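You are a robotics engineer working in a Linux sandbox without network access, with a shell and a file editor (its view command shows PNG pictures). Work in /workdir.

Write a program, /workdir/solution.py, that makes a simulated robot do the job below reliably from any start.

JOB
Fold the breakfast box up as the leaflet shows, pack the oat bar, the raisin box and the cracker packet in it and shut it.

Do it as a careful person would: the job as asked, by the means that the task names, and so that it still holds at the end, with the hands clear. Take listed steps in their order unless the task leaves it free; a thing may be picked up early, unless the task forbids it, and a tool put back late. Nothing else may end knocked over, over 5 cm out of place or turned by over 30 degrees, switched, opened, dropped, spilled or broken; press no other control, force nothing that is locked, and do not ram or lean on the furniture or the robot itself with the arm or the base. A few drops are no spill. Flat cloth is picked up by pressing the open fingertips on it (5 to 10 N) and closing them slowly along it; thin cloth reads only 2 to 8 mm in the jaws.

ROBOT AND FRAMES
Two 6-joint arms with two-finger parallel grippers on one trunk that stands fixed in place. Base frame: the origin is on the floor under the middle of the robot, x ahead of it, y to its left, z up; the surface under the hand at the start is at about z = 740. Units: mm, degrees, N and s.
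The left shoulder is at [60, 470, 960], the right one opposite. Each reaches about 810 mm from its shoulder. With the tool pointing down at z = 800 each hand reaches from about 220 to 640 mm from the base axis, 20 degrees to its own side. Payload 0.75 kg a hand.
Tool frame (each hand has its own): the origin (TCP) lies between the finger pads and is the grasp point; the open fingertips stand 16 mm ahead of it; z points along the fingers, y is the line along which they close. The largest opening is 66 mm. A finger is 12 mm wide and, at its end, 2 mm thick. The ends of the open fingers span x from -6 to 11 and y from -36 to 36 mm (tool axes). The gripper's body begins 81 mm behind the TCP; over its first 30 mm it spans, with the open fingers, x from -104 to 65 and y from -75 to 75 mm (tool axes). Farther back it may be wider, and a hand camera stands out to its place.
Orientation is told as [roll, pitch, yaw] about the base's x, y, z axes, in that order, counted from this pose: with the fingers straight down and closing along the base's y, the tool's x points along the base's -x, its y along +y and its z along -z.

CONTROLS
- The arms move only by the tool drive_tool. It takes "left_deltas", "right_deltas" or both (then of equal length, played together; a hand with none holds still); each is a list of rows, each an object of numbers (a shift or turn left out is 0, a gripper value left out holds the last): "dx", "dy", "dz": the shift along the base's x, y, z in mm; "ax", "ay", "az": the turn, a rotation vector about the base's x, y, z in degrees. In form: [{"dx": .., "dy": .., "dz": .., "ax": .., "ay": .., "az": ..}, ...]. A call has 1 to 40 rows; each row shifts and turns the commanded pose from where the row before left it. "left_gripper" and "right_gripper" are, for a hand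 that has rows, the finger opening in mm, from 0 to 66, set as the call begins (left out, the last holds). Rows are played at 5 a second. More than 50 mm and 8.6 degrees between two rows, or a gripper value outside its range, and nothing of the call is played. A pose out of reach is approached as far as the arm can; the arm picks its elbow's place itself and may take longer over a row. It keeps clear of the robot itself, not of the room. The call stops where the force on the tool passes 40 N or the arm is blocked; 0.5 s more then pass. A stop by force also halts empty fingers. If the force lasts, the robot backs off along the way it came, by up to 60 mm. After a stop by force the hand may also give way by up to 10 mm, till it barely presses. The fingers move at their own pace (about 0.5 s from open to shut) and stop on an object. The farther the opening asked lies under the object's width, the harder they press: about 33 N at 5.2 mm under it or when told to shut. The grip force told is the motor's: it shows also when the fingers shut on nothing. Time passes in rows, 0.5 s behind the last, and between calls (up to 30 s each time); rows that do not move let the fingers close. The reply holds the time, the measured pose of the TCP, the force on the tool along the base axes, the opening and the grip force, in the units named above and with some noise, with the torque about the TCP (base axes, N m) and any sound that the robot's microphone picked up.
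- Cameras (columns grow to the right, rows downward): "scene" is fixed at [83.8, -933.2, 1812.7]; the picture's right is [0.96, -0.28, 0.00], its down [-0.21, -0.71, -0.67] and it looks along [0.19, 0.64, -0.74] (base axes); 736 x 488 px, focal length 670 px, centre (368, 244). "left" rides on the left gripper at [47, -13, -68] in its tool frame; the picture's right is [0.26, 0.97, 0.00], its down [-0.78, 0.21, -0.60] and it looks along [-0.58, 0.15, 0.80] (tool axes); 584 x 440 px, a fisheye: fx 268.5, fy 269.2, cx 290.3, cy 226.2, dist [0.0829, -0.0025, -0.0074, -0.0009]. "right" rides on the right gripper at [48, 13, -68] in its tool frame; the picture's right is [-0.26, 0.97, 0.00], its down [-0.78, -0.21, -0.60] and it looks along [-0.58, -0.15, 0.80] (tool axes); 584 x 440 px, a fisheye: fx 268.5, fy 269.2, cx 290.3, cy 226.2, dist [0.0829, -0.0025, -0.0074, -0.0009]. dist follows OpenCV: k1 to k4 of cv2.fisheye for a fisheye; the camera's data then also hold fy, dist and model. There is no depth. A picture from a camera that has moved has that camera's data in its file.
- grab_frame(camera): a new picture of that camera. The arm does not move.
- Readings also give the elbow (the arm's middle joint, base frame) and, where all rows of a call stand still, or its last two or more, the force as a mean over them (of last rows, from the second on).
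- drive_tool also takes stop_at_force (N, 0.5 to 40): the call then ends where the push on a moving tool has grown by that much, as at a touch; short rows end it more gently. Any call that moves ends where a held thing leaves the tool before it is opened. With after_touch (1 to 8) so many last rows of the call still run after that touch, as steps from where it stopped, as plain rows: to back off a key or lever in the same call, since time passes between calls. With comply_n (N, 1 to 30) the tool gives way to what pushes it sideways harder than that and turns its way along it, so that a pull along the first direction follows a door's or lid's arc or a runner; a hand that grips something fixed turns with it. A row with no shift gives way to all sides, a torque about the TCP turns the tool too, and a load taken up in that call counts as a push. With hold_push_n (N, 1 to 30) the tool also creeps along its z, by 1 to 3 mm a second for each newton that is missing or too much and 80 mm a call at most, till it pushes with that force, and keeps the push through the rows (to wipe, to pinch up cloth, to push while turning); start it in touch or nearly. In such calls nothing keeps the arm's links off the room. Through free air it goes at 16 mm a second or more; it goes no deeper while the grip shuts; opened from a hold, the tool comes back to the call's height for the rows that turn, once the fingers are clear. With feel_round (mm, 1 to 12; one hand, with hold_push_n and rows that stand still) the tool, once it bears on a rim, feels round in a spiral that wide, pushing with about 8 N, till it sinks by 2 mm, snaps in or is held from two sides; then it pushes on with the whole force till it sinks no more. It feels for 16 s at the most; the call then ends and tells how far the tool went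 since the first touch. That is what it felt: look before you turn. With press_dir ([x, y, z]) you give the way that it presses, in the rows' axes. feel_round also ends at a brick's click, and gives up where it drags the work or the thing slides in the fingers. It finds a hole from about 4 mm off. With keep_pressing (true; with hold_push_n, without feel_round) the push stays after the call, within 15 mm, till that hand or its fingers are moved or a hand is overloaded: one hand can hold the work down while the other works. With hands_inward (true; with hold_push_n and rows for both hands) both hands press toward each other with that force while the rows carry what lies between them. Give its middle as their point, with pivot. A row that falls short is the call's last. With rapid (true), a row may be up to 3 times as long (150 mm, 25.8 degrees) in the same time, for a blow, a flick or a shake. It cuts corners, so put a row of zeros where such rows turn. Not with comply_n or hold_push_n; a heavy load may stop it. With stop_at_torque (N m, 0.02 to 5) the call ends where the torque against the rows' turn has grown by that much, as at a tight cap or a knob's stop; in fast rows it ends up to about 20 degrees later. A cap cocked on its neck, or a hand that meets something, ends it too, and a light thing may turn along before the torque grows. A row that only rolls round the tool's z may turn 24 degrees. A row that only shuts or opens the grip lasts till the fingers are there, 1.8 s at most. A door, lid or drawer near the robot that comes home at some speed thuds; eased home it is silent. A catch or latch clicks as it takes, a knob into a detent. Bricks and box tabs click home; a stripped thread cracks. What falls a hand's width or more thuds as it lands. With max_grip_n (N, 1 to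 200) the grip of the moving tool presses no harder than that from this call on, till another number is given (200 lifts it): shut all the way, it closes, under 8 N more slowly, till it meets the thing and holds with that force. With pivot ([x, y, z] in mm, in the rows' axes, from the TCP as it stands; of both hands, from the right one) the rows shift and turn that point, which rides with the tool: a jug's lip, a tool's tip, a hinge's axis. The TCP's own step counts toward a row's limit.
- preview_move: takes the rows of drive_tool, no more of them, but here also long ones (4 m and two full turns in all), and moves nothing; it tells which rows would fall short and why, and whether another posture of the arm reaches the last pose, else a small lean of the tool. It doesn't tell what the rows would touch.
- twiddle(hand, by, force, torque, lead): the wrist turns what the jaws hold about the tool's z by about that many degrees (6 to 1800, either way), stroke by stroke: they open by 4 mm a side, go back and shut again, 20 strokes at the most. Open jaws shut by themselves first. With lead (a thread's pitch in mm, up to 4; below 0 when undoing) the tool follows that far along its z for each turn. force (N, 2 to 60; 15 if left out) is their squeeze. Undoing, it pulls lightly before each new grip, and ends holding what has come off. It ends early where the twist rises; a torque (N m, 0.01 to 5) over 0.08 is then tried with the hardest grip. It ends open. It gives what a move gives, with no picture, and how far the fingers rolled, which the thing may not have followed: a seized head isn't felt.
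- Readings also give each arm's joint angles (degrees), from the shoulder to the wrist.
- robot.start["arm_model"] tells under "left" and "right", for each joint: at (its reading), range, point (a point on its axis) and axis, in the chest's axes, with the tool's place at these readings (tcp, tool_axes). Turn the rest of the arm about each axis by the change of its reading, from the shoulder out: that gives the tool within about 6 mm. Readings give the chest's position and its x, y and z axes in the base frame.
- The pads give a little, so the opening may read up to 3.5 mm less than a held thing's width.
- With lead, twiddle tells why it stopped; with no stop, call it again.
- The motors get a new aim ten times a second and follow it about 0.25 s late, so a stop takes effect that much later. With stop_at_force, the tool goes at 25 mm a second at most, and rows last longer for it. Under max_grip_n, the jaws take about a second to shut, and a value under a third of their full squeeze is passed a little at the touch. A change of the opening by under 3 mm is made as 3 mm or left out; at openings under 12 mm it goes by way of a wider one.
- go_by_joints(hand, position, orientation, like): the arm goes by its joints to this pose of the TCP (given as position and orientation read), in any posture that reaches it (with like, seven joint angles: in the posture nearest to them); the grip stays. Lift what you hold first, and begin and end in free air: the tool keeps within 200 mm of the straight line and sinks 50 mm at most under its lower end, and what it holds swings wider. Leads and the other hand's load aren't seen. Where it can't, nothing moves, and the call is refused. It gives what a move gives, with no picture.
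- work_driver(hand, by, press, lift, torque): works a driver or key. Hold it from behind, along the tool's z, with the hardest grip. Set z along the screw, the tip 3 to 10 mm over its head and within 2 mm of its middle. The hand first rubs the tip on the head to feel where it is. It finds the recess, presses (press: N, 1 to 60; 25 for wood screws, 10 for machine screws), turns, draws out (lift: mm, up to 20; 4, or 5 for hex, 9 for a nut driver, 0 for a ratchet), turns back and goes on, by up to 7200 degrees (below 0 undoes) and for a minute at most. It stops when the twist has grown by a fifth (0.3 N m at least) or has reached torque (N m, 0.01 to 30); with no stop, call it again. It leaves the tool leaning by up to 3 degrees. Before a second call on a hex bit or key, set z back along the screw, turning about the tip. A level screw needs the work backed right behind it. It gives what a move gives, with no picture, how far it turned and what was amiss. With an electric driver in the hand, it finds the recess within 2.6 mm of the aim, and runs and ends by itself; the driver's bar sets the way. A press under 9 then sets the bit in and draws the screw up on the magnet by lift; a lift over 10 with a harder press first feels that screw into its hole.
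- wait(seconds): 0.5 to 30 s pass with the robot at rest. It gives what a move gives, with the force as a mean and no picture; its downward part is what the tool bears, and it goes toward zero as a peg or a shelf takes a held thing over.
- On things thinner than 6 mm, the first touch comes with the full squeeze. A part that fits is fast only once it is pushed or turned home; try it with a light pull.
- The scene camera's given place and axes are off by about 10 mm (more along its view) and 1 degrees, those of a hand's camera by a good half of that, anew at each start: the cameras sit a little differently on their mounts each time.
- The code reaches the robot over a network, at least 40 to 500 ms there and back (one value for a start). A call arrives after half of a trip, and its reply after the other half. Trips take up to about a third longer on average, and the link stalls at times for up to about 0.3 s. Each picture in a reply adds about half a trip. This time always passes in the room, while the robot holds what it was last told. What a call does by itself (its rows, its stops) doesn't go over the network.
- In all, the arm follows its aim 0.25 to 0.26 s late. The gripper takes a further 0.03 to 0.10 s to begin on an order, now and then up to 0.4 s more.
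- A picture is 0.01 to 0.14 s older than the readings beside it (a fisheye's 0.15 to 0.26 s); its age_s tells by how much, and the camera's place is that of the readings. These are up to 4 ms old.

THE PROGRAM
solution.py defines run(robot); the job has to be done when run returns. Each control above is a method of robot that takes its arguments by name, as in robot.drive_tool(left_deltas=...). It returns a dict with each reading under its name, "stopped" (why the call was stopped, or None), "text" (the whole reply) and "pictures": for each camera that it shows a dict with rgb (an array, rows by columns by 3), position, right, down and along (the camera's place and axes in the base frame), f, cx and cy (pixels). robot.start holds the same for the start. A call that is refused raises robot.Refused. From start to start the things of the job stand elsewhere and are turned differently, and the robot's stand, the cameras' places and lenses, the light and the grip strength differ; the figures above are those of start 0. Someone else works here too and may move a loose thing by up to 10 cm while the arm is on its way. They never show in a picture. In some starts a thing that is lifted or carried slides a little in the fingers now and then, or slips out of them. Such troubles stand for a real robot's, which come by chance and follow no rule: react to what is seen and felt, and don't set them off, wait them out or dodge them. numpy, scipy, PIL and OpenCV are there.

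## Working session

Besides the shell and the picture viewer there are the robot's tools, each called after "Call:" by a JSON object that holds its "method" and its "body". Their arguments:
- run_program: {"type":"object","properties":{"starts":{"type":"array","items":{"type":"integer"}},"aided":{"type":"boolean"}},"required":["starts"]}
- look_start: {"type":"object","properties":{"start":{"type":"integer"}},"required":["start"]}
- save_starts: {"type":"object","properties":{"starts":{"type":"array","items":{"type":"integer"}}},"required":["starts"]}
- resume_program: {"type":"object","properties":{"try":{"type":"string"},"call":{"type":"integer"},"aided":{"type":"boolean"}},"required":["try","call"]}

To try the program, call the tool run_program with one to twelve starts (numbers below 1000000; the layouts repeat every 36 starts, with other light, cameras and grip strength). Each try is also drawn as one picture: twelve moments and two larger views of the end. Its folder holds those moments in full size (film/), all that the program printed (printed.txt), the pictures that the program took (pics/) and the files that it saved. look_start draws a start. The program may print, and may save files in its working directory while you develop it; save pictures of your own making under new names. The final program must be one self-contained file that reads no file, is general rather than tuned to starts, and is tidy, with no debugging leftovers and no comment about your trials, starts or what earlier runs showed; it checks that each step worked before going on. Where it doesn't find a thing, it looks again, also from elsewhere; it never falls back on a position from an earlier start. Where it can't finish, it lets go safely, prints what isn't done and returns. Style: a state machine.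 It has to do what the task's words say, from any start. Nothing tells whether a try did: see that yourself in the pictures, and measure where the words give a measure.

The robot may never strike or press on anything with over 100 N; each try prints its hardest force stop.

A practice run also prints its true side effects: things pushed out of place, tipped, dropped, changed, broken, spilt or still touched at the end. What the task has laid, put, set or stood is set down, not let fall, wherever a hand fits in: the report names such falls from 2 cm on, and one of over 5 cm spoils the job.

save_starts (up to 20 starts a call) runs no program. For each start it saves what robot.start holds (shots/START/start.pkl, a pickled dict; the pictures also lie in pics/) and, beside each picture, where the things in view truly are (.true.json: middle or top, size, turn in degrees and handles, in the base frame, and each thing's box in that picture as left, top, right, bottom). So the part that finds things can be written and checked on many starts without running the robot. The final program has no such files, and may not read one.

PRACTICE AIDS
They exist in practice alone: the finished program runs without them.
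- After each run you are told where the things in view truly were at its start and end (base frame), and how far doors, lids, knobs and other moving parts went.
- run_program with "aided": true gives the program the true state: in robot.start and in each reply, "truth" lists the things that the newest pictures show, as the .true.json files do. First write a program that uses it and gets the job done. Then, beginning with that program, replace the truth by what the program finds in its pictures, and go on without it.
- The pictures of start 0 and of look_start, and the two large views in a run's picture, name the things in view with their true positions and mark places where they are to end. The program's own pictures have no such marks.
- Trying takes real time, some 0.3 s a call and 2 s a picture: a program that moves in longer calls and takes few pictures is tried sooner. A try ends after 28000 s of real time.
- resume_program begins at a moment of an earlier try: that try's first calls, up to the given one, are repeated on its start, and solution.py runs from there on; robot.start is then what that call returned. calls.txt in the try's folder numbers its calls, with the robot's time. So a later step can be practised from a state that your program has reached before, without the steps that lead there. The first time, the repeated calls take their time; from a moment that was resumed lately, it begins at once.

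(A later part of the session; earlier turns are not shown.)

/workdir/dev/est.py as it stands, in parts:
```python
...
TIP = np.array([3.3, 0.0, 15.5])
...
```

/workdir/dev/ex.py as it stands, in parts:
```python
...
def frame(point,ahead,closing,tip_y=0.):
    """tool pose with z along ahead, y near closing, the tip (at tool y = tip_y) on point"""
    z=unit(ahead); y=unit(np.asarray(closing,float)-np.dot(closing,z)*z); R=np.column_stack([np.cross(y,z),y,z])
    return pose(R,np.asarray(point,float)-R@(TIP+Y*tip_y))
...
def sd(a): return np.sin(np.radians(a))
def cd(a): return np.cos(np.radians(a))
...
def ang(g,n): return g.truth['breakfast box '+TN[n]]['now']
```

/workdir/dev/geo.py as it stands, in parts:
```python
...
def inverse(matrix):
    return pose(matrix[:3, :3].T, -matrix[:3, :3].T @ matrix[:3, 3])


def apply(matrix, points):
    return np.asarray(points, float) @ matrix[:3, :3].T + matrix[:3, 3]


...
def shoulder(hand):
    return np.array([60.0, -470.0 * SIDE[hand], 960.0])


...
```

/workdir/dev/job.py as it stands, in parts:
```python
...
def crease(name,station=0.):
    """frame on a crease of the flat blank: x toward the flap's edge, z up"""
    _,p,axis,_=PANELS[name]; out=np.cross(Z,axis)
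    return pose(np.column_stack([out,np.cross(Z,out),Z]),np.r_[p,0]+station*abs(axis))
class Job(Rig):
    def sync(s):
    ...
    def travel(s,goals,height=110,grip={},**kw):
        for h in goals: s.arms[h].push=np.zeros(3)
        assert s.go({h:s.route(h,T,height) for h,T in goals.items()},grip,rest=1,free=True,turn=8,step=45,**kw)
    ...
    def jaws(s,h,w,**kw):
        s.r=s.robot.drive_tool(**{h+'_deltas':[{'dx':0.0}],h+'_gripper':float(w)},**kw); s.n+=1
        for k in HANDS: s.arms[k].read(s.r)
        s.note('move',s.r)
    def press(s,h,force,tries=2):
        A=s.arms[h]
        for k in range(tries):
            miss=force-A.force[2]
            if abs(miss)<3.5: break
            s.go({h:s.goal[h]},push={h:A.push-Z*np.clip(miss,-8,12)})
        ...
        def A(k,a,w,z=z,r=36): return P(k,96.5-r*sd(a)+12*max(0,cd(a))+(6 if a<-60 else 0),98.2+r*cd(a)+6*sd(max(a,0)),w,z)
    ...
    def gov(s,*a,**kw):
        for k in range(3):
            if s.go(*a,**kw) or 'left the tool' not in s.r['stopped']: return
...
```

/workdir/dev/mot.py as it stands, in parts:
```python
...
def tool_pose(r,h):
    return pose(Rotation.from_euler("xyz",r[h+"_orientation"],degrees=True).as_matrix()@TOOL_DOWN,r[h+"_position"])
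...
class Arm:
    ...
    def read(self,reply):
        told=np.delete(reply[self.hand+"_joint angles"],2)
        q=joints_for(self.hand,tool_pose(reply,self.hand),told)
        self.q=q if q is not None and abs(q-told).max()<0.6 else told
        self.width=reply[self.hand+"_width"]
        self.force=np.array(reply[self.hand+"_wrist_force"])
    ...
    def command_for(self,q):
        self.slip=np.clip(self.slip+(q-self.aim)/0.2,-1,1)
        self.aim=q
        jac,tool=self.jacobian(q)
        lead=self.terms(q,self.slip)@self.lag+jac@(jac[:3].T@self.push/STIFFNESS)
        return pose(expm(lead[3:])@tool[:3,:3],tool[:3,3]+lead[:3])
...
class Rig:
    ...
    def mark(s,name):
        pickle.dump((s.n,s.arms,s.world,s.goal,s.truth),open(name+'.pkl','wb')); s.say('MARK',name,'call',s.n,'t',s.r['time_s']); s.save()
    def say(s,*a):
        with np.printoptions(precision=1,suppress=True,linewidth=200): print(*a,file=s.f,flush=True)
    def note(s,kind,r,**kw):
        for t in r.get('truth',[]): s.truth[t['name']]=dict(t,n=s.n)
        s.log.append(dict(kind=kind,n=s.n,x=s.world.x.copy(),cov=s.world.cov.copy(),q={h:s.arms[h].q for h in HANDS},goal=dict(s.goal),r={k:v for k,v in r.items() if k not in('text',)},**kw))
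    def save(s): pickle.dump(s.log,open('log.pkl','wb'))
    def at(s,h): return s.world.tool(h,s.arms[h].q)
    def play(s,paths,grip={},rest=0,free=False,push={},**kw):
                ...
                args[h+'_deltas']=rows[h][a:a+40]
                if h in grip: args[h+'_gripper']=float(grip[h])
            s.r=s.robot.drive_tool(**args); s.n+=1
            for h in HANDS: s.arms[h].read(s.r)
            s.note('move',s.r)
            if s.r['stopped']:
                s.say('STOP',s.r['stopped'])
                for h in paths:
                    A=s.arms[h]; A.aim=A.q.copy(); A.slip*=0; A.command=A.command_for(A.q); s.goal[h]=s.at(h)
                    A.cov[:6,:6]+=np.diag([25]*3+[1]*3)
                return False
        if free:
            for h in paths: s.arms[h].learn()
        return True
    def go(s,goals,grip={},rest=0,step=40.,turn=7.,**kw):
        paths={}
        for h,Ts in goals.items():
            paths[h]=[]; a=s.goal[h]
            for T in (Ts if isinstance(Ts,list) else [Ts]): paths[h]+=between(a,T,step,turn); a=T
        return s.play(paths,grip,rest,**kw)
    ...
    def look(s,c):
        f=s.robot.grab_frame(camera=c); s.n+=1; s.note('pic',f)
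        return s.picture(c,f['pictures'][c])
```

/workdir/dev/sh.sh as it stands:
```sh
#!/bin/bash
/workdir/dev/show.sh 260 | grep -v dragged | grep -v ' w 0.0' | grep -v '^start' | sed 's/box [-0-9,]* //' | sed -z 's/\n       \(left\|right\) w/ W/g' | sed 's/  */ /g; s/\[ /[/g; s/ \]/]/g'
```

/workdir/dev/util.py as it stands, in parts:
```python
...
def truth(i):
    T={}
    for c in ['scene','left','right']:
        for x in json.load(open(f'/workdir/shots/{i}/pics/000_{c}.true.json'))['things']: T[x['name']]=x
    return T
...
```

```bash
cd /workdir; cat dev/show.sh; cat > dev/s2.sh <<'E'
#!/bin/bash
cat $(ls -d /workdir/runs/* | tail -${1:-1} | head -1)/log.txt | grep -v dragged | grep -v ' w 0.0' | grep -v '^$' | sed -z 's/\n       \(left\|right\) w/ W/g' | sed 's/  */ /g; s/\[ /[/g; s/ \]/]/g' | cut -c1-250
E
chmod +x dev/s2.sh; dev/s2.sh
```

```text
#!/bin/bash
d=$(ls -d /workdir/runs/* | tail -1); echo $d; cat $d/log.txt | cut -c1-${1:-230}
squeeze 189 box 376,-46,-1 wing- 0.6 r tip [-105.4 -263.8 2.1] err [-1.3 -1.7 -1.] F [-7 -5 24] W 56.5 17.1
roll 190 box 377,-46,-1 wing- 16.8 r tip [-98.4 -264.7 14.4] err [-1.7 -2.6 -5.9] F [-6 -3 2]
nipped 192 box 377,-46,-1 wing- 16.8
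down d=21 196 box 377,-46,-1 wing- 16.8 r tip [-106. -264.4 3.4] err [-2.8 -2.3 -1.] F [-4 -1 21]
a0 w58 197 box 376,-46,-1 wing- 17.1 r tip [-104.1 -264.6 3.4] err [-3.9 -2.5 -0.9] F [-9 -6 18]
a14 w54 198 box 376,-46,-1 wing- 39.2 r tip [-101.5 -264.5 10.3] err [-4. -2.3 -0.9] F [-10 -6 19]
a28 w49 199 box 376,-45,-1 wing- 60.2 r tip [-96.9 -264.6 15.6] err [-4.1 -2.4 -0.9] F [-10 -7 17]
a42 w43 200 box 383,-40,-358 wing- 27.1 r tip [-91.4 -263. 18.3] err [-4.4 -0.8 -1.4] F [-10 -4 12]
a42 w36 201 box 383,-40,-358 wing- 27.1 r tip [-88.8 -263.1 15.9] err [-4.5 -0.9 -1.3] F [-10 -4 13]
a42 w28 202 box 383,-40,-358 wing- 27.1 r tip [-86.3 -262.8 13.2] err [-4.7 -0.7 -1.5] F [-10 -4 14]
a42 w21 203 box 383,-40,-358 wing- 27.1 r tip [-83.9 -263. 10.5] err [-5.1 -0.7 -1.7] F [-11 -4 14]
a42 w13 204 box 383,-40,-358 wing- 27.1 r tip [-81.1 -263.2 8.1] err [-5. -0.9 -1.7] F [-10 -4 14]
a42 w6 205 box 383,-40,-358 wing- 27.0 r tip [-75.9 -264. 3.6] err [-2.6 -1.9 -3.6] F [-9 -4 7]
w30 206 box 387,-38,-357 wing- 26.4 r tip [-81. -262. 13.9] err [0.2 0.2 -0.4] F [5 2 1]
w56 207 box 390,-36,-357 wing- 26.4 r tip [-92.8 -261. 19.9] err [2.5 1. 0.8] F [7 3 -5]
after 209 box 390,-36,-357 wing- 26.4
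MARK wing- call 209 t 385.7
squeeze 216 box 391,-36,-357 wing+ 0.2 r tip [102.2 -263.8 1.7] err [-1.8 -1.8 -1.4] F [8 3 20] W 56.1 16.9
roll 217 box 392,-36,-357 wing+ 12.6 r tip [89.7 -263. 13.3] err [-6.5 -1. -6.6] F [6 3 14]
nipped 219 box 389,-38,-357 wing+ 12.6
down d=21 222 box 389,-38,-357 wing+ 12.6 r tip [99.9 -263.6 2.4] err [-3.6 -1.5 -2.] F [1 0 20]
a0 w58 223 box 390,-38,-357 wing+ 13.6 r tip [98.8 -263.5 2.9] err [-1.8 -1.4 -1.4] F [9 2 8] W 61.3 5.8
a14 w54 224 box 389,-37,-358 wing+ 34.4 r tip [96.3 -263.7 9.6] err [-1.7 -1.6 -1.5] F [10 4 5]
a28 w50 225 box 389,-38,-358 wing+ 13.9 r tip [91.8 -263.8 15.4] err [-2. -1.7 -1.2] F [7 3 6]
a42 w45 226 box 389,-38,-358 wing+ 13.9 r tip [86.6 -263.1 17.9] err [-1.4 -1.1 -2.1] F [1 0 18]
a42 w37 227 box 389,-38,-358 wing+ 13.9 r tip [84.5 -263.1 15.4] err [-0.7 -1. -2.] F [2 -1 17]
a42 w29 228 box 389,-38,-358 wing+ 13.9 r tip [81.6 -263.3 12.9] err [-0.6 -1.3 -1.9] F [3 1 17]
a42 w21 229 box 390,-38,-358 wing+ 13.9 r tip [79.1 -263.4 10.5] err [-0.3 -1.4 -1.7] F [4 1 17]
a42 w14 230 box 390,-39,-358 wing+ 13.9 r tip [76.7 -263.6 7.9] err [0.1 -1.6 -1.7] F [6 1 15]
a42 w6 231 box 391,-39,-358 wing+ 13.9 r tip [72.9 -264.4 3.5] err [-0.7 -2.3 -3.5] F [7 2 11]
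w30 232 box 387,-40,-358 wing+ 13.9 r tip [80.2 -264.7 14.2] err [-1.6 -2.7 -0.1] F [0 -1 0]
w56 233 box 385,-39,-358 wing+ 13.9 r tip [94.9 -263.2 19.5] err [-1.2 -1.1 0.3] F [-7 -3 3]
after 235 box 385,-39,-358 wing+ 13.9
MARK wing+ call 235 t 426.3
squeeze 240 box 386,-40,-358 tuck 1.0 r tip [-3.2 -356.5 1.4] err [-2.9 -1.1 -1.7] F [-6 -1 20] W 58.6 15.7
roll 241 box 385,-39,-358 tuck 15.0 r tip [-4.1 -347.7 13.6] err [-3.9 1.2 -7.2] F [-4 -2 6]
nipped 243 box 385,-39,-358 tuck 15.0
down d=21 247 box 385,-39,-358 tuck 15.0 r tip [-4.2 -355.4 2.6] err [-4. -0.6 -1.6] F [-3 -1 18]
a0 w58 248 box 385,-39,-358 tuck 15.1 r tip [-3.7 -353.9 2.9] err [-3.5 -2.1 -1.3] F [-6 -3 16] W 61.3 6.0
a14 w54 249 box 386,-39,-358 tuck 38.0 r tip [-3.4 -351.5 10.2] err [-3.2 -2.2 -0.9] F [-10 -4 17] W 57.4 6.0
a28 w49 250 box 386,-33,-358 tuck 16.0 r tip [-3.5 -349.2 14.8] err [-3.3 -4.3 -1.7] F [-9 -5 14]
a42 w43 251 box 386,-34,-358 tuck 15.9 r tip [-3.5 -343.9 17.7] err [-3.2 -4.9 -2.] F [-8 -6 13]
a42 w36 252 box 386,-34,-358 tuck 15.9 r tip [-3. -341.7 15.1] err [-2.7 -5.5 -2.1] F [-8 -7 14]
a42 w28 253 box 386,-34,-358 tuck 15.9 r tip [-3. -339.9 12.7] err [-2.7 -6.5 -1.9] F [-8 -7 13]
a42 w21 254 box 386,-34,-358 tuck 15.9 r tip [-3.2 -337.8 10.5] err [-2.8 -7.2 -1.7] F [-8 -7 14]
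a42 w13 255 box 386,-34,-358 tuck 15.9 r tip [-2.7 -335.1 7.9] err [-2.3 -7.2 -1.8] F [-7 -7 12]
a42 w6 256 box 386,-33,-358 tuck 15.9 r tip [-3.9 -329.7 3.2] err [-3.6 -4.7 -3.8] F [-8 -7 11]
w30 257 box 388,-28,-358 tuck 15.9 r tip [-0.5 -335.9 13.9] err [-0.3 -2.9 -0.4] F [5 3 -2]
w56 258 box 390,-23,-358 tuck 15.9 r tip [1.4 -346.7 21.1] err [1.4 0.6 1.9] F [8 3 -5]
after 260 box 390,-23,-358 tuck 15.9
MARK tuck call 260 t 467.6
```

```bash
cd /workdir; cat >> dev/job.py <<'E'
    def crimp2(s,h,name,station,L,sign,lean=0,roll=42,squeeze=16,d=19):
        E=s.sync()@crease(name,station); A=s.arms[h]
        side=Y*np.tan(np.radians(lean))*np.sign(E[:3,1]@(E[:3,3]-shoulder(h)))
        def R(z,a,w): return E@frame([-d,0,z+s.dz[h]+5*sd(lean)],side+[sd(a),0,-cd(a)],sign*np.array([cd(a),0,sd(a)]),-sign*w/2)
        def st(t): s.st(t,name,hands=[h])
        w=66; tilt=-2.3
        s.travel({h:R(25,tilt,w)},grip={h:w})
        s.go({h:R(10,tilt,w)},rest=1,step=15,free=True)
        s.go({h:R(3,tilt,w)},step=5,push={h:-8*Z})
        s.go({h:[R(3,tilt,w-2),R(3,tilt,w-5)]},push={h:-15*Z},grip={h:w-4}); s.press(h,20)
        s.jaws(h,38,max_grip_n=squeeze); st('squeeze'); w=A.width
        s.gov({h:[R(3,12,w-2),R(3,24,w-4)]}); st('roll')
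        s.gov({h:R(3,24,63)},grip={h:63}); st('open')
        s.gov({h:R(3,0,61)}); st('back')
        s.jaws(h,38,max_grip_n=squeeze); st('squeeze'); w=A.width
        s.gov({h:[R(3,14,w-3),R(3,28,w-9),R(3,roll,41)]},turn=7.5); st('roll')
        for w in (30,21,13,0):
            s.gov({h:R(3,roll,max(w+2,8))},grip={h:w},max_grip_n=200); st('w%d'%w)
        s.gov({h:R(3,roll,16)},grip={h:16},push={h:-3*Z}); st('w16')
        s.gov({h:R(6,roll,28)},grip={h:28},push={h:0*Z}); st('w28')
        s.gov({h:R(10,30,44)},grip={h:44}); st('w44')
        s.go({h:R(55,20,44)}); s.look(h); s.st('after',name,hands=[])
E
cat > solution.py <<'E'
import sys; sys.path.insert(0,'/workdir/dev')
from job import *
def run(robot):
    s=g=Job(robot,'/workdir/runs/046_start10/locked.pkl'); g.dz={'left':1.3,'right':1.3}
    h='right'
    try:
        s.go({h:s.goal[h]})
        for name,station,sign in (('wing-',-262,1),('wing+',-262,-1),('tuck',0,1)):
            s.crimp2(h,name,station,39.6,sign); s.mark(name)
    except (Unreachable,AssertionError) as e: g.say('FAIL',repr(e))
    g.save()
E
```

```text
(no output)
```

Call:
{"method": "resume_program", "body": {"try": "runs/046_start10", "call": 183, "aided": true}}

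```text
start 10: the program ran to its end; ended at 445 s after 62 calls; force stops 1, the hardest at 40 N; side effects: none; picture: runs/048_start10/film.png
truly, at the start (base frame, mm): breakfast box middle [335.0, -22.0, 741.0], turned 175.0 degrees; oat bar middle [253.0, 392.0, 750.0], turned -6.0 degrees; breakfast box inside top [335.0, -24.0, 743.0], turned 175.0 degrees; raisin box middle [420.0, 389.0, 749.0], turned 81.0 degrees; cracker packet middle [583.0, 158.0, 750.0], turned 11.0 degrees; breakfast box right side middle [215.0, -12.0, 741.0], turned to 0.0 degrees (shut 90.0, open 0.0); breakfast box back wall middle [324.0, -148.0, 741.0], turned to -0.0 degrees (shut 90.0, open 0.0); breakfast box front wall middle [346.0, 103.0, 741.0], turned to -0.0 degrees (shut 90.0, open 0.0); breakfast box right back ear middle [204.0, -136.0, 741.0], turned to 0.0 degrees (shut 90.0, open 0.0); breakfast box right front ear middle [226.0, 115.0, 741.0], turned to -0.0 degrees (shut 90.0, open 0.0); breakfast box wall top middle [348.0, 130.0, 741.0], turned to -0.0 degrees (shut 90.0, open 0.0); breakfast box left side middle [455.0, -33.0, 741.0], turned to 0.0 degrees (shut 90.0, open 0.0); breakfast box inner wall middle [351.0, 157.0, 741.0], turned to 0.0 degrees (shut 90.0, open 0.0); breakfast box left back ear middle [444.0, -158.0, 741.0], turned to 0.0 degrees (shut 90.0, open 0.0); breakfast box left front ear middle [466.0, 94.0, 741.0], turned to -0.0 degrees (shut 90.0, open 0.0); breakfast box lid middle [313.0, -268.0, 741.0], turned to 0.0 degrees (shut 90.0, open 0.0)
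truly, at the end (base frame, mm): breakfast box middle [385.0, -34.0, 742.0], turned 178.0 degrees; oat bar middle [253.0, 392.0, 750.0], turned -6.0 degrees; breakfast box inside top [385.0, -35.0, 743.0], turned 178.0 degrees; raisin box middle [420.0, 389.0, 749.0], turned 81.0 degrees; cracker packet middle [583.0, 158.0, 750.0], turned 11.0 degrees; breakfast box lid flap middle [373.0, -396.0, 742.0], turned to 0.3 degrees (shut 90.0, open 0.0); breakfast box lid middle [377.0, -280.0, 741.0], turned to 0.0 degrees (shut 90.0, open 0.0); breakfast box left lid wing middle [487.0, -286.0, 746.0], turned to 14.9 degrees (shut 90.0, open 0.0); breakfast box right lid wing middle [266.0, -280.0, 742.0], turned to 0.8 degrees (shut 90.0, open 0.0); breakfast box back wall middle [381.0, -159.0, 742.0], turned to -0.0 degrees (shut 90.0, open 0.0); breakfast box right back ear middle [311.0, -136.0, 765.0], turned to 76.1 degrees (shut 90.0, open 0.0); breakfast box left back ear middle [452.0, -140.0, 766.0], turned to 77.0 degrees (shut 90.0, open 0.0); breakfast box wall top middle [388.0, 65.0, 790.0], turned to 79.8 degrees (shut 90.0, open 0.0); breakfast box front wall middle [388.0, 68.0, 766.0], turned to 89.5 degrees (shut 90.0, open 0.0); breakfast box inner wall middle [388.0, 61.0, 767.0], turned to 99.2 degrees (shut 90.0, open 0.0); breakfast box right side middle [288.0, -31.0, 766.0], turned to 90.2 degrees (shut 90.0, open 0.0)
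truly, parts that move: breakfast box right side turns from 90 (shut) to 0 (open) degrees: 0 at the start, 0 to 90.3 on the way, 90.2 at the end; breakfast box back wall turns from 90 (shut) to 0 (open) degrees: -0 at the start, -0.5 to -0 on the way, -0 at the end; breakfast box front wall turns from 90 (shut) to 0 (open) degrees: -0 at the start, -0 to 89.5 on the way, 89.5 at the end; breakfast box right back ear turns from 90 (shut) to 0 (open) degrees: 0 at the start, 0 to 76.1 on the way, 76.1 at the end; breakfast box right front ear turns from 90 (shut) to 0 (open) degrees: -0 at the start, -0 to 89.6 on the way, 89.6 at the end; breakfast box wall top turns from 90 (shut) to 0 (open) degrees: -0 at the start, -0 to 79.8 on the way, 79.8 at the end; breakfast box left side turns from 90 (shut) to 0 (open) degrees: 0 at the start, 0 to 90 on the way, 89.9 at the end; breakfast box inner wall turns from 90 (shut) to 0 (open) degrees: 0 at the start, 0 to 99.3 on the way, 99.2 at the end
```

```bash
cd /workdir; dev/s2.sh
```

```text
squeeze 189 box 376,-46,-1 wing- 0.3 r tip [-104.8 -262.9 2.1] err [-1.5 -0.8 -1.] F [-7 -5 21] W 57.8 15.0
roll 190 box 374,-47,-2 wing- 0.3 r tip [-96.6 -263.4 11.5] err [0.6 -1.3 -3.7] F [-4 -2 7]
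open 191 box 377,-46,-1 wing- 0.4 r tip [-103.4 -262.5 16.4] err [-1.9 -0.4 -0.8] F [4 4 4]
back 192 box 377,-46,-1 wing- 0.4 r tip [-106.8 -262. 3.8] err [-3.4 0.1 -0.5] F [2 3 3]
squeeze 193 box 376,-46,-1 wing- 0.1 r tip [-105.2 -263.1 3.8] err [-2. -1. -0.6] F [3 4 -1]
roll 194 box 380,-45,-2 wing- 0.6 r tip [-94.8 -262.3 15.8] err [-6.7 -0.1 -2.5] F [-13 -4 16]
w30 195 box 381,-45,-1 wing- 0.6 r tip [-91.4 -262.4 13.] err [-6.6 -0.1 -2.2] F [-13 -4 17]
w21 196 box 381,-45,-1 wing- 0.6 r tip [-88.5 -262.1 10.1] err [-7. 0.1 -2.1] F [-12 -4 18]
w13 197 box 381,-45,-1 wing- 0.6 r tip [-85.4 -262.4 7.3] err [-6.9 -0.1 -2.2] F [-11 -4 16]
w0 198 box 382,-45,-1 wing- 0.6 r tip [-81.1 -263.5 3.6] err [-5.3 -1.3 -3.6] F [-8 -2 13]
w16 199 box 387,-42,0 wing- 0.7 r tip [-78.3 -261.5 10.1] err [0.3 0.6 0.4] F [7 4 -4]
w28 200 box 388,-41,0 wing- 0.7 r tip [-81.9 -262.3 18.2] err [1.2 -0.3 1.6] F [9 3 -6]
w44 201 box 388,-41,0 wing- 0.7 r tip [-89.2 -261.2 23.3] err [2.5 0.7 1.] F [7 3 -5]
after 203 box 388,-41,0 wing- 0.7
MARK wing- call 203 t 379.5
squeeze 210 box 388,-41,-360 wing+ 0.4 r tip [101.3 -262.9 1.4] err [-1.8 -0.9 -1.7] F [3 2 23] W 57.0 14.7
roll 211 box 387,-41,-1 wing+ 13.1 r tip [90.2 -263.8 10.3] err [-6.4 -1.7 -4.7] F [2 1 19]
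open 212 box 384,-42,-1 wing+ 13.1 r tip [97.5 -265. 15.] err [-3.8 -2.9 -2.] F [-2 -1 24]
back 213 box 384,-42,-1 wing+ 13.1 r tip [100.9 -264.5 2.3] err [-2.2 -2.5 -2.] F [-3 -3 30]
squeeze 214 box 384,-42,-1 wing+ 13.0 r tip [95.3 -264.4 2.] err [-7.4 -2.3 -2.3] F [-3 -1 5] W 50.7 4.4
roll 215 box 382,-43,-2 wing+ 15.0 r tip [82.1 -268.3 20.3] err [-5.4 -6.3 2.6] F [0 -2 12]
w30 216 box 382,-43,-2 wing+ 15.0 r tip [76.6 -266.3 14.1] err [-7.5 -4.3 -0.5] F [3 0 6]
w21 217 box 381,-42,-2 wing+ 15.0 r tip [72.9 -266.5 11.1] err [-8. -4.6 -0.5] F [4 1 4]
w13 218 box 381,-42,-2 wing+ 15.0 r tip [69.3 -266.2 8.6] err [-8.5 -4.3 -0.3] F [2 1 3]
w0 219 box 381,-42,-2 wing+ 15.0 r tip [65.1 -266.6 4.8] err [-10. -4.7 -1.7] F [2 0 2]
w16 220 box 380,-42,-3 wing+ 15.0 r tip [89.9 -255.3 35.] err [10.7 6.3 25.] F [-2 0 -6]
w28 221 box 380,-42,-3 wing+ 15.0 r tip [99.2 -253.5 48.3] err [15.4 8. 31.1] F [2 1 -5]
w44 222 box 380,-42,-3 wing+ 15.0 r tip [107.3 -255. 53.2] err [14.7 6.6 30.4] F [1 0 -5]
after 224 box 380,-42,-3 wing+ 15.0
MARK wing+ call 224 t 413.3
squeeze 231 box 380,-42,-3 tuck 0.2 r tip [-11. -354.5 4.7] err [-10.2 0.1 1.8] F [0 2 2]
roll 232 box 380,-42,-3 tuck 0.2 r tip [-6.9 -339.2 11.8] err [-6.3 0.3 0.8] F [-5 -3 2]
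open 233 box 382,-38,-2 tuck 0.3 r tip [-5.7 -349.8 19.5] err [-5.1 2.9 2.6] F [6 4 -5]
back 234 box 382,-38,-2 tuck 0.3 r tip [-10.4 -355.5 7.4] err [-9.7 -0.8 3.3] F [7 2 -6]
squeeze 235 box 382,-38,-2 tuck 0.3 r tip [-10.9 -355.6 7.6] err [-10.2 -0.9 3.5] F [3 1 -4]
roll 236 box 383,-36,-2 tuck 0.3 r tip [-5.5 -334.3 16.2] err [-5. 4.6 -1.2] F [-6 -4 5]
w30 237 box 383,-36,-2 tuck 0.3 r tip [-3.8 -332.3 14.] err [-3.3 3.3 -0.5] F [-6 -5 5]
w21 238 box 383,-36,-2 tuck 0.3 r tip [-3.6 -330.9 10.9] err [-3. 1.4 -0.6] F [-5 -5 5]
w13 239 box 383,-35,-2 tuck 0.3 r tip [-4.5 -327.8 8.3] err [-3.9 1.6 -0.5] F [-4 -5 8]
w0 240 box 383,-35,-2 tuck 0.3 r tip [-4. -323.6 4.6] err [-3.5 3.2 -1.8] F [-4 -5 4]
w16 241 box 385,-34,-2 tuck 0.3 r tip [6.1 -325.8 26.6] err [6.1 4. 17.2] F [1 1 -5]
w28 242 box 385,-34,-2 tuck 0.3 r tip [8.3 -329.2 36.3] err [8.1 5.1 19.8] F [7 5 -6]
w44 243 box 385,-34,-2 tuck 0.3 r tip [10.3 -336.8 42.1] err [10. 6.2 19.9] F [6 4 -5]
after 245 box 385,-34,-2 tuck 0.3
MARK tuck call 245 t 444.9
```

```bash
cd /workdir; python3 - <<'E'
import re
p='dev/mot.py'; t=open(p).read()
t=t.replace("""A=s.arms[h]; A.aim=A.q.copy(); A.slip*=0; A.command=A.command_for(A.q); s.goal[h]=s.at(h)
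                    A.cov[:6,:6]+=np.diag([25]*3+[1]*3)""","""A=s.arms[h]; A.aim=A.q.copy(); A.slip*=0; A.command=tool_pose(s.r,h); s.goal[h]=s.at(h)
                    A.cov[:6,:6]+=np.diag([9]*3+[.3]*3)""")
open(p,'w').write(t)
p='dev/job.py'; t=open(p).read()
t=t.replace("""        s.note('move',s.r)
    def press""","""        s.note('move',s.r)
        if s.r['stopped']: s.say('STOP',s.r['stopped']); s.arms[h].command=tool_pose(s.r,h)
    def press""")
t+='''
    def tips(s,tag,h,E,sign,name):
        T=inverse(E)@s.at(h); w=s.arms[h].width
        a,b=apply(T,TIP-sign*Y*w/2),apply(T,TIP+sign*Y*w/2)
        s.say(tag,s.n,'th',ang(s,name),'w',w,s.r[h+'_gripper_force'],'A',a[::2],'B',b[::2],'roll %.1f'%np.degrees(np.arctan2(*(b-a)[::-2])),'F',(E[:3,:3].T@s.arms[h].force).round().astype(int),s.truth['breakfast box']['centre'][:2])
'''
open(p,'w').write(t)
E
cat > solution.py <<'E'
import sys; sys.path.insert(0,'/workdir/dev')
from job import *
def run(robot):
    s=g=Job(robot,'/workdir/runs/046_start10/locked.pkl'); g.dz={'left':1.3,'right':1.3}
    h='right'; A=s.arms[h]; d=19
    try:
        s.go({h:s.goal[h]})
        for name,station,sign,squeeze,push in (('wing-',-262,1,16,15),('wing+',-262,-1,9,15),('tuck',0,1,9,15)):
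            E=s.sync()@crease(name,station)
            def R(z,a,w): return E@frame([-d,0,z+s.dz[h]],[sd(a),0,-cd(a)],sign*np.array([cd(a),0,sd(a)]),-sign*w/2)
            def st(t): s.tips(t,h,E,sign,name)
            w=66; tilt=-2.3
            s.travel({h:R(25,tilt,w)},grip={h:w})
            s.go({h:R(10,tilt,w)},rest=1,step=15,free=True); st('over')
            s.go({h:R(3,tilt,w)},step=5,push={h:-8*Z}); st('down')
            s.go({h:[R(3,tilt,w-2),R(3,tilt,w-5)]},push={h:-push*Z},grip={h:w-4}); st('62')
            s.jaws(h,38,max_grip_n=squeeze); st('squeeze')
            for a in (1,4,8,12,16,20,25,30):
                s.gov({h:R(3,a,A.width)}); st('roll')
                if A.width<45: break
            s.gov({h:R(6,a,A.width)},push={h:0*Z}); s.gov({h:R(40,a,A.width)},grip={h:60}); st('up')
    except (Unreachable,AssertionError) as e: g.say('FAIL',repr(e))
    g.save()
E
```

```text
(no output)
```

Call:
{"method": "resume_program", "body": {"try": "runs/046_start10", "call": 183, "aided": true}}

```text
start 10: the program ran to its end; ended at 413 s after 38 calls; force stops 0; side effects: none; picture: runs/049_start10/film.png
truly, at the start (base frame, mm): breakfast box middle [335.0, -22.0, 741.0], turned 175.0 degrees; oat bar middle [253.0, 392.0, 750.0], turned -6.0 degrees; breakfast box inside top [335.0, -24.0, 743.0], turned 175.0 degrees; raisin box middle [420.0, 389.0, 749.0], turned 81.0 degrees; cracker packet middle [583.0, 158.0, 750.0], turned 11.0 degrees; breakfast box right side middle [215.0, -12.0, 741.0], turned to 0.0 degrees (shut 90.0, open 0.0); breakfast box back wall middle [324.0, -148.0, 741.0], turned to -0.0 degrees (shut 90.0, open 0.0); breakfast box front wall middle [346.0, 103.0, 741.0], turned to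 -0.0 degrees (shut 90.0, open 0.0); breakfast box right back ear middle [204.0, -136.0, 741.0], turned to 0.0 degrees (shut 90.0, open 0.0); breakfast box right front ear middle [226.0, 115.0, 741.0], turned to -0.0 degrees (shut 90.0, open 0.0); breakfast box wall top middle [348.0, 130.0, 741.0], turned to -0.0 degrees (shut 90.0, open 0.0); breakfast box left side middle [455.0, -33.0, 741.0], turned to 0.0 degrees (shut 90.0, open 0.0); breakfast box inner wall middle [351.0, 157.0, 741.0], turned to 0.0 degrees (shut 90.0, open 0.0); breakfast box left back ear middle [444.0, -158.0, 741.0], turned to 0.0 degrees (shut 90.0, open 0.0); breakfast box left front ear middle [466.0, 94.0, 741.0], turned to -0.0 degrees (shut 90.0, open 0.0); breakfast box lid middle [313.0, -268.0, 741.0], turned to 0.0 degrees (shut 90.0, open 0.0)
truly, at the end (base frame, mm): breakfast box middle [377.0, -46.0, 742.0], turned 179.0 degrees; oat bar middle [253.0, 392.0, 750.0], turned -6.0 degrees; breakfast box inside top [376.0, -47.0, 743.0], turned 179.0 degrees; raisin box middle [420.0, 389.0, 749.0], turned 81.0 degrees; cracker packet middle [583.0, 158.0, 750.0], turned 11.0 degrees; breakfast box lid flap middle [367.0, -407.0, 747.0], turned to 16.1 degrees (shut 90.0, open 0.0); breakfast box lid middle [370.0, -292.0, 741.0], turned to 0.0 degrees (shut 90.0, open 0.0); breakfast box right lid wing middle [259.0, -292.0, 742.0], turned to 0.2 degrees (shut 90.0, open 0.0); breakfast box left lid wing middle [481.0, -298.0, 742.0], turned to 0.1 degrees (shut 90.0, open 0.0); breakfast box back wall middle [373.0, -171.0, 742.0], turned to -0.0 degrees (shut 90.0, open 0.0); breakfast box right back ear middle [304.0, -148.0, 765.0], turned to 76.1 degrees (shut 90.0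, open 0.0); breakfast box left back ear middle [444.0, -152.0, 766.0], turned to 77.0 degrees (shut 90.0, open 0.0); breakfast box wall top middle [379.0, 53.0, 790.0], turned to 79.8 degrees (shut 90.0, open 0.0); breakfast box front wall middle [379.0, 56.0, 766.0], turned to 89.5 degrees (shut 90.0, open 0.0); breakfast box inner wall middle [379.0, 49.0, 767.0], turned to 99.3 degrees (shut 90.0, open 0.0); breakfast box right side middle [280.0, -43.0, 766.0], turned to 90.2 degrees (shut 90.0, open 0.0)
truly, parts that move: breakfast box right side turns from 90 (shut) to 0 (open) degrees: 0 at the start, 0 to 90.3 on the way, 90.2 at the end; breakfast box back wall turns from 90 (shut) to 0 (open) degrees: -0 at the start, -0.1 to -0 on the way, -0 at the end; breakfast box front wall turns from 90 (shut) to 0 (open) degrees: -0 at the start, -0 to 89.5 on the way, 89.5 at the end; breakfast box right back ear turns from 90 (shut) to 0 (open) degrees: 0 at the start, 0 to 76.1 on the way, 76.1 at the end; breakfast box right front ear turns from 90 (shut) to 0 (open) degrees: -0 at the start, -0 to -0 on the way, -0 at the end; breakfast box wall top turns from 90 (shut) to 0 (open) degrees: -0 at the start, -0 to 79.8 on the way, 79.8 at the end; breakfast box left side turns from 90 (shut) to 0 (open) degrees: 0 at the start, 0 to 90 on the way, 89.9 at the end; breakfast box inner wall turns from 90 (shut) to 0 (open) degrees: 0 at the start, 0 to 99.3 on the way, 99.3 at the end
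```

```bash
cd /workdir; dev/s2.sh
```

```text
over 186 th 0.1 w 65.7 0.1 A [-15.6 9.3] B [50. 7.5] roll -1.6 F [0 1 3] [376.0, -46.0]
down 187 th 0.1 w 65.4 0.0 A [-16.7 3.3] B [48.7 1.1] roll -1.9 F [1 0 14] [376.0, -46.0]
62 188 th 0.1 w 61.8 0.0 A [-16.2 3.] B [45.6 1.] roll -1.9 F [7 5 20] [376.0, -46.0]
squeeze 189 th 0.4 w 57.9 15.0 A [-15.9 3.1] B [41.9 1.3] roll -1.8 F [7 4 21] [376.0, -46.0]
roll 190 th 5.0 w 57.8 14.7 A [-16. 3.2] B [41.8 4.6] roll 1.4 F [8 5 25] [376.0, -46.0]
roll 191 th 9.3 w 57.4 13.2 A [-15.7 3.1] B [41.5 7.5] roll 4.3 F [8 5 23] [376.0, -46.0]
roll 192 th 15.0 w 57.1 12.5 A [-15.9 3.] B [40.6 11.4] roll 8.4 F [8 4 22] [376.0, -46.0]
roll 193 th 0.1 w 38.5 1.5 A [-11.2 3.7] B [26.4 11.7] roll 12.1 F [1 1 8] [374.0, -47.0]
up 195 th 0.1 w 60.3 0.1 A [-30.5 40.2] B [28.5 52.5] roll 11.8 F [1 1 -6] [374.0, -46.0]
over 197 th 0.1 w 66.0 0.1 A [-18.6 12.3] B [47.3 9.7] roll -2.3 F [2 1 3] [374.0, -46.0]
down 198 th 0.1 w 65.5 0.2 A [-20.4 3.1] B [45. 0.1] roll -2.6 F [-1 0 14] [374.0, -46.0]
62 199 th 0.1 w 61.3 0.0 A [-19.5 2.8] B [41.7 0.] roll -2.6 F [9 3 8] [375.0, -46.0]
squeeze 200 th 0.6 w 57.8 7.6 A [-19.5 3.] B [38.3 0.6] roll -2.5 F [5 2 7] [375.0, -46.0]
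roll 201 th 5.5 w 57.8 7.5 A [-20. 3.2] B [37.8 4.1] roll 0.9 F [10 5 4] [375.0, -47.0]
roll 202 th 9.5 w 57.4 7.4 A [-20.1 3.1] B [37.2 6.8] roll 3.6 F [9 4 5] [375.0, -47.0]
roll 203 th 0.1 w 49.6 0.1 A [-19.3 3.2] B [29.9 9.4] roll 7.2 F [4 2 8] [375.0, -47.0]
roll 204 th 0.1 w 39.1 0.0 A [-16.9 3.4] B [21.5 11.] roll 11.2 F [7 4 5] [377.0, -47.0]
up 206 th 0.1 w 59.8 0.1 A [-28.5 38.4] B [30. 50.9] roll 12.0 F [1 1 -5] [376.0, -47.0]
over 208 th 0.2 w 65.8 0.1 A [-19.5 10.5] B [46.2 7.6] roll -2.5 F [-1 1 4] [376.0, -47.0]
down 209 th 0.2 w 65.5 0.0 A [-17.5 2.9] B [47.9 0.3] roll -2.3 F [1 -3 14] [376.0, -47.0]
62 210 th 0.2 w 61.3 0.0 A [-17.3 2.7] B [44. 0.5] roll -2.1 F [2 -2 19] [376.0, -47.0]
squeeze 211 th 0.5 w 59.5 8.0 A [-17.3 2.7] B [42.2 0.7] roll -2.0 F [2 -3 18] [376.0, -47.0]
roll 212 th 5.3 w 59.2 7.6 A [-17.1 2.8] B [42.1 4.] roll 1.2 F [3 -6 17] [376.0, -47.0]
roll 213 th 10.1 w 58.9 7.8 A [-17.2 2.8] B [41.5 7.4] roll 4.4 F [2 -7 17] [376.0, -47.0]
roll 214 th 15.6 w 58.6 7.2 A [-17.5 2.9] B [40.6 11.1] roll 8.1 F [2 -6 18] [376.0, -47.0]
roll 215 th 21.9 w 58.0 8.6 A [-17.6 3.] B [39. 15.3] roll 12.3 F [3 -5 17] [376.0, -47.0]
roll 216 th 27.8 w 57.1 8.4 A [-17.5 3.1] B [37.3 19.] roll 16.1 F [2 -4 20] [376.0, -47.0]
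roll 217 th 33.8 w 56.4 7.5 A [-17.6 3.2] B [35.3 22.6] roll 20.1 F [3 -8 20] [376.0, -47.0]
roll 218 th 39.6 w 51.8 6.2 A [-14.1 3.9] B [32.7 26.1] roll 25.4 F [4 -3 14] [376.0, -47.0]
roll 219 th 16.1 w 39.4 0.0 A [-10.8 3.7] B [23.3 23.4] roll 29.9 F [2 -4 8] [376.0, -47.0]
up 221 th 16.1 w 60.1 0.1 A [-28.2 36.3] B [23.9 66.2] roll 29.9 F [1 1 -5] [377.0, -46.0]
```

```bash
cd /workdir; cat >> dev/job.py <<'E'
    def nip3(s,h,name,station,L,sign,d=19,lean=0,squeeze=12,rolls=(6,13,21),deep=False,verbose=False):
        E=s.sync()@crease(name,station); A=s.arms[h]
        side=Y*np.tan(np.radians(lean))*np.sign(E[:3,1]@(E[:3,3]-shoulder(h)))
        def R(z,a,w): return E@frame([-d,0,z+s.dz[h]+5*sd(lean)],side+[sd(a),0,-cd(a)],sign*np.array([cd(a),0,sd(a)]),-sign*w/2)
        def st(t,force=False):
            if verbose or force: s.tips(t,h,E,sign,name)
        def heights():
            T=inverse(E)@s.at(h); return apply(T,TIP-sign*Y*A.width/2)[2],apply(T,TIP+sign*Y*A.width/2)[2]
        w=min(66,L+d+7)
        s.travel({h:R(28,-6,w)},grip={h:w})
        s.go({h:R(14,-6,w)},rest=1,step=15,free=True)
        s.go({h:R(7,-6,w)},step=5,push={h:-10*Z}); zb=heights()[1]; st('B')
        s.go({h:R(3,1,w)},push={h:-10*Z}); za=heights()[0]; st('A')
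        tilt=-np.degrees((za-zb)/(w-6))
        s.go({h:[R(3,tilt,w-2),R(3,tilt,w-5)]},push={h:-15*Z},grip={h:w-4}); st('level')
        a,b=heights(); miss=(b-a)-(zb-za)
        if abs(miss)>0.3: tilt-=np.degrees(miss/A.width); s.go({h:R(3,tilt,w-6)}); st('again')
        s.jaws(h,L-2,max_grip_n=squeeze); s.say('za %.1f zb %.1f tilt %.1f'%(za,zb,tilt)); st('squeeze',1); w=A.width
        for a in rolls: s.gov({h:R(3,a,A.width-1)},turn=4); st('roll',a==rolls[-1])
        s.gov({h:R(3,a,w+4)},grip={h:min(66,w+6)},push={h:-4*Z})
        if deep:
            s.gov({h:R(3,0,w+4)},push={h:-15*Z}); st('back',1)
            s.jaws(h,38,max_grip_n=15); st('squeeze',1); w=A.width
            for a,x in ((12,2),(24,7),(34,13),(42,18)): s.gov({h:R(3,a,max(39,min(A.width,w-x)))},turn=6); st('roll',1)
            for w in (30,21,13,0):
                s.gov({h:R(3,42,max(w+2,8))},grip={h:w},max_grip_n=200); st('w%d'%w,1)
            s.gov({h:R(3,42,16)},grip={h:16},push={h:-3*Z}); st('w16')
            s.gov({h:R(6,42,28)},grip={h:28},push={h:0*Z}); st('w28')
            s.gov({h:R(10,30,44)},grip={h:44}); st('w44')
        s.go({h:R(55,15,A.width)},push={h:0*Z}); s.look(h); s.st('after',name,hands=[])
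E
cat > solution.py <<'E'
import sys; sys.path.insert(0,'/workdir/dev')
from job import *
def run(robot):
    s=g=Job(robot,'/workdir/runs/046_start10/locked.pkl'); g.dz={'left':1.3,'right':1.3}
    h='right'
    try:
        s.go({h:s.goal[h]})
        for name,station,sign in (('wing-',-262,1),('wing+',-262,-1),('tuck',0,1)):
            s.nip3(h,name,station,39.6,sign,d=21,deep=True,verbose=name=='wing-'); s.mark(name)
    except (Unreachable,AssertionError) as e: g.say('FAIL',repr(e))
    g.save()
E
```

```text
(no output)
```

Call:
{"method": "resume_program", "body": {"try": "runs/046_start10", "call": 183, "aided": true}}

```text
start 10: the program ran to its end; ended at 420 s after 52 calls; force stops 1, the hardest at 40 N; side effects: none; picture: runs/050_start10/film.png
truly, at the start (base frame, mm): breakfast box middle [335.0, -22.0, 741.0], turned 175.0 degrees; oat bar middle [253.0, 392.0, 750.0], turned -6.0 degrees; breakfast box inside top [335.0, -24.0, 743.0], turned 175.0 degrees; raisin box middle [420.0, 389.0, 749.0], turned 81.0 degrees; cracker packet middle [583.0, 158.0, 750.0], turned 11.0 degrees; breakfast box right side middle [215.0, -12.0, 741.0], turned to 0.0 degrees (shut 90.0, open 0.0); breakfast box back wall middle [324.0, -148.0, 741.0], turned to -0.0 degrees (shut 90.0, open 0.0); breakfast box front wall middle [346.0, 103.0, 741.0], turned to -0.0 degrees (shut 90.0, open 0.0); breakfast box right back ear middle [204.0, -136.0, 741.0], turned to 0.0 degrees (shut 90.0, open 0.0); breakfast box right front ear middle [226.0, 115.0, 741.0], turned to -0.0 degrees (shut 90.0, open 0.0); breakfast box wall top middle [348.0, 130.0, 741.0], turned to -0.0 degrees (shut 90.0, open 0.0); breakfast box left side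 middle [455.0, -33.0, 741.0], turned to 0.0 degrees (shut 90.0, open 0.0); breakfast box inner wall middle [351.0, 157.0, 741.0], turned to 0.0 degrees (shut 90.0, open 0.0); breakfast box left back ear middle [444.0, -158.0, 741.0], turned to 0.0 degrees (shut 90.0, open 0.0); breakfast box left front ear middle [466.0, 94.0, 741.0], turned to -0.0 degrees (shut 90.0, open 0.0); breakfast box lid middle [313.0, -268.0, 741.0], turned to 0.0 degrees (shut 90.0, open 0.0)
truly, at the end (base frame, mm): breakfast box middle [379.0, -45.0, 742.0], turned -180.0 degrees; oat bar middle [253.0, 392.0, 750.0], turned -6.0 degrees; breakfast box inside top [379.0, -46.0, 743.0], turned -180.0 degrees; raisin box middle [420.0, 389.0, 749.0], turned 81.0 degrees; cracker packet middle [583.0, 158.0, 750.0], turned 11.0 degrees; breakfast box left lid wing middle [490.0, -294.0, 742.0], turned to 0.1 degrees (shut 90.0, open 0.0); breakfast box lid middle [379.0, -291.0, 741.0], turned to 0.0 degrees (shut 90.0, open 0.0); breakfast box left back ear middle [449.0, -149.0, 765.0], turned to 77.0 degrees (shut 90.0, open 0.0); breakfast box lid flap middle [380.0, -407.0, 742.0], turned to 0.3 degrees (shut 90.0, open 0.0); breakfast box back wall middle [379.0, -170.0, 742.0], turned to -0.0 degrees (shut 90.0, open 0.0); breakfast box right lid wing middle [271.0, -294.0, 750.0], turned to 27.7 degrees (shut 90.0, open 0.0); breakfast box right back ear middle [309.0, -149.0, 765.0], turned to 76.1 degrees (shut 90.0, open 0.0); breakfast box left side middle [475.0, -44.0, 766.0], turned to 89.9 degrees (shut 90.0, open 0.0); leaflet middle [717.0, -127.0, 873.0], turned -76.0 degrees; breakfast box wall top middle [379.0, 54.0, 790.0], turned to 79.7 degrees (shut 90.0,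 open 0.0); breakfast box front wall middle [379.0, 57.0, 766.0], turned to 89.5 degrees (shut 90.0, open 0.0)
truly, parts that move: breakfast box right side turns from 90 (shut) to 0 (open) degrees: 0 at the start, 0 to 90.3 on the way, 90.2 at the end; breakfast box back wall turns from 90 (shut) to 0 (open) degrees: -0 at the start, -0.1 to 0.4 on the way, -0 at the end; breakfast box front wall turns from 90 (shut) to 0 (open) degrees: -0 at the start, -0 to 89.5 on the way, 89.5 at the end; breakfast box right back ear turns from 90 (shut) to 0 (open) degrees: 0 at the start, 0 to 76.1 on the way, 76.1 at the end; breakfast box right front ear turns from 90 (shut) to 0 (open) degrees: -0 at the start, -0 to 89.6 on the way, 89.6 at the end; breakfast box wall top turns from 90 (shut) to 0 (open) degrees: -0 at the start, -0 to 79.7 on the way, 79.7 at the end; breakfast box left side turns from 90 (shut) to 0 (open) degrees: 0 at the start, 0 to 90 on the way, 89.9 at the end; breakfast box inner wall turns from 90 (shut) to 0 (open) degrees: 0 at the start, 0 to 99.3 on the way, 99.3 at the end
```

```bash
cd /workdir; dev/s2.sh
```

```text
B 187 th 0.1 w 65.2 0.0 A [-17.9 7.1] B [47. 0.8] roll -5.5 F [3 1 19] [376.0, -46.0]
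A 188 th 0.1 w 64.8 0.0 A [-18. 3.2] B [46.8 4.7] roll 1.3 F [6 5 18] [376.0, -46.0]
level 189 th 0.1 w 60.8 0.0 A [-18.1 3.3] B [42.6 1.6] roll -1.6 F [0 -3 7] [376.0, -46.0]
again 190 th 0.1 w 60.9 0.0 A [-18.1 3.4] B [42.7 1.] roll -2.2 F [0 -4 9] [376.0, -46.0]
za 3.2 zb 0.8 tilt -2.9
squeeze 191 th 0.3 w 53.2 11.6 A [-12.7 3.] B [40.4 0.8] roll -2.4 F [3 0 9] [376.0, -46.0]
roll 192 th 12.8 w 52.5 10.2 A [-12.8 2.9] B [39.3 9.2] roll 6.9 F [13 6 28] [376.0, -46.0]
roll 193 th 22.4 w 51.8 10.9 A [-12.9 3.4] B [37.4 16.] roll 14.0 F [12 5 23] [376.0, -46.0]
roll 194 th 33.3 w 50.5 10.9 A [-12.9 3.5] B [33.8 22.5] roll 22.1 F [12 5 22] [376.0, -46.0]
back 196 th 11.5 w 59.5 0.0 A [-21.7 3.3] B [37.8 3.7] roll 0.4 F [-4 -4 0] [382.0, -45.0]
squeeze 197 th 12.9 w 39.4 3.5 A [-9.8 3.4] B [29.6 3.6] roll 0.3 F [-3 -3 1] [382.0, -45.0]
roll 198 th 26.1 w 38.7 1.9 A [-10.1 3.3] B [27.6 12.1] roll 13.2 F [15 8 30] [382.0, -45.0]
roll 199 th 38.7 w 38.2 0.3 A [-10.5 3.5] B [23.9 20.] roll 25.5 F [13 6 25] [382.0, -45.0]
roll 200 th 48.9 w 37.8 0.0 A [-10.6 3.7] B [20.2 25.6] roll 35.4 F [14 7 24] [382.0, -45.0]
roll 201 th 57.0 w 37.4 0.0 A [-11.9 4.1] B [15.3 29.8] roll 43.3 F [14 7 22] [383.0, -45.0]
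w30 202 th 56.4 w 35.7 13.2 A [-12.9 4.5] B [13. 29.] roll 43.5 F [14 6 27] [386.0, -44.0]
STOP stopped in row 1 (right hand): the force on the tool passed its limit at 40 N (the readings are from after the stop); the commanded pose is now the measured one
w21 203 th 27.7 w 36.8 0.0 A [-12. 5.5] B [14. 31.5] roll 44.9 F [-2 -1 -2] [385.0, -44.0]
w13 204 th 27.7 w 12.8 0.0 A [-21.3 32.] B [-11.5 40.3] roll 40.4 F [2 0 -5] [380.0, -45.0]
w16 206 th 27.7 w 16.1 0.1 A [-29.4 44.1] B [-16.9 54.2] roll 39.1 F [-8 -3 -5] [380.0, -45.0]
w28 207 th 27.7 w 28.1 0.0 A [-30.5 48.7] B [-8.6 66.4] roll 39.0 F [-7 -3 -6] [380.0, -45.0]
w44 208 th 27.7 w 43.9 0.1 A [-30.3 54.5] B [8.7 74.8] roll 27.5 F [-8 -4 -4] [380.0, -45.0]
after 210 box 380,-45,-359 wing- 27.7
MARK wing- call 210 t 386.6
za 7.5 zb 5.8 tilt -1.6
squeeze 216 th 0.3 w 37.9 0.1 A [-15.7 6.5] B [22.2 5.2] roll -2.0 F [-1 -1 1] [380.0, -45.0]
roll 219 th 0.0 w 37.9 0.0 A [-28.1 4.2] B [7.4 17.4] roll 20.3 F [7 3 -4] [380.0, -46.0]
back 221 th 0.0 w 43.9 0.0 A [-29.1 4.] B [14.8 3.5] roll -0.7 F [-7 -3 2] [380.0, -45.0]
squeeze 222 th 0.0 w 37.9 0.1 A [-25.7 4.1] B [12.2 3.6] roll -0.7 F [-3 -1 3] [380.0, -45.0]
roll 223 th 0.0 w 37.9 0.0 A [-26. 4.3] B [11.2 11.7] roll 11.3 F [8 4 -5] [380.0, -46.0]
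roll 224 th 0.0 w 37.9 0.1 A [-26.1 5.4] B [8.7 20.4] roll 23.3 F [7 4 -6] [380.0, -46.0]
roll 225 th 0.0 w 37.9 0.0 A [-25.9 5.1] B [5.8 25.9] roll 33.2 F [6 3 -6] [380.0, -45.0]
roll 226 th 0.0 w 37.4 0.1 A [-26.7 4.4] B [1.5 28.9] roll 41.0 F [1 -1 7] [380.0, -45.0]
w30 227 th 0.0 w 29.8 0.1 A [-25.6 4.7] B [-3.2 24.3] roll 41.2 F [3 0 6] [380.0, -45.0]
w21 228 th 0.0 w 20.1 0.1 A [-25.8 4.6] B [-10.6 17.7] roll 41.0 F [3 1 5] [380.0, -45.0]
w13 229 th 0.0 w 12.4 0.0 A [-25.2 4.7] B [-15.8 12.8] roll 41.1 F [3 1 4] [379.0, -45.0]
after 235 box 379,-45,-360 wing+ 0.1
MARK wing+ call 235 t 419.8
FAIL Unreachable(('right', array([[1. , 0. , 0. , 375.7],
 [0. , -1. , 0.1, -401.3],
 [0. , -0.1, -1. , 815.6],
 [0. , 0. , 0. , 1.]]), array([9.1, 12.9, 125.5, 9.2, 41.2, -175.2])))
```

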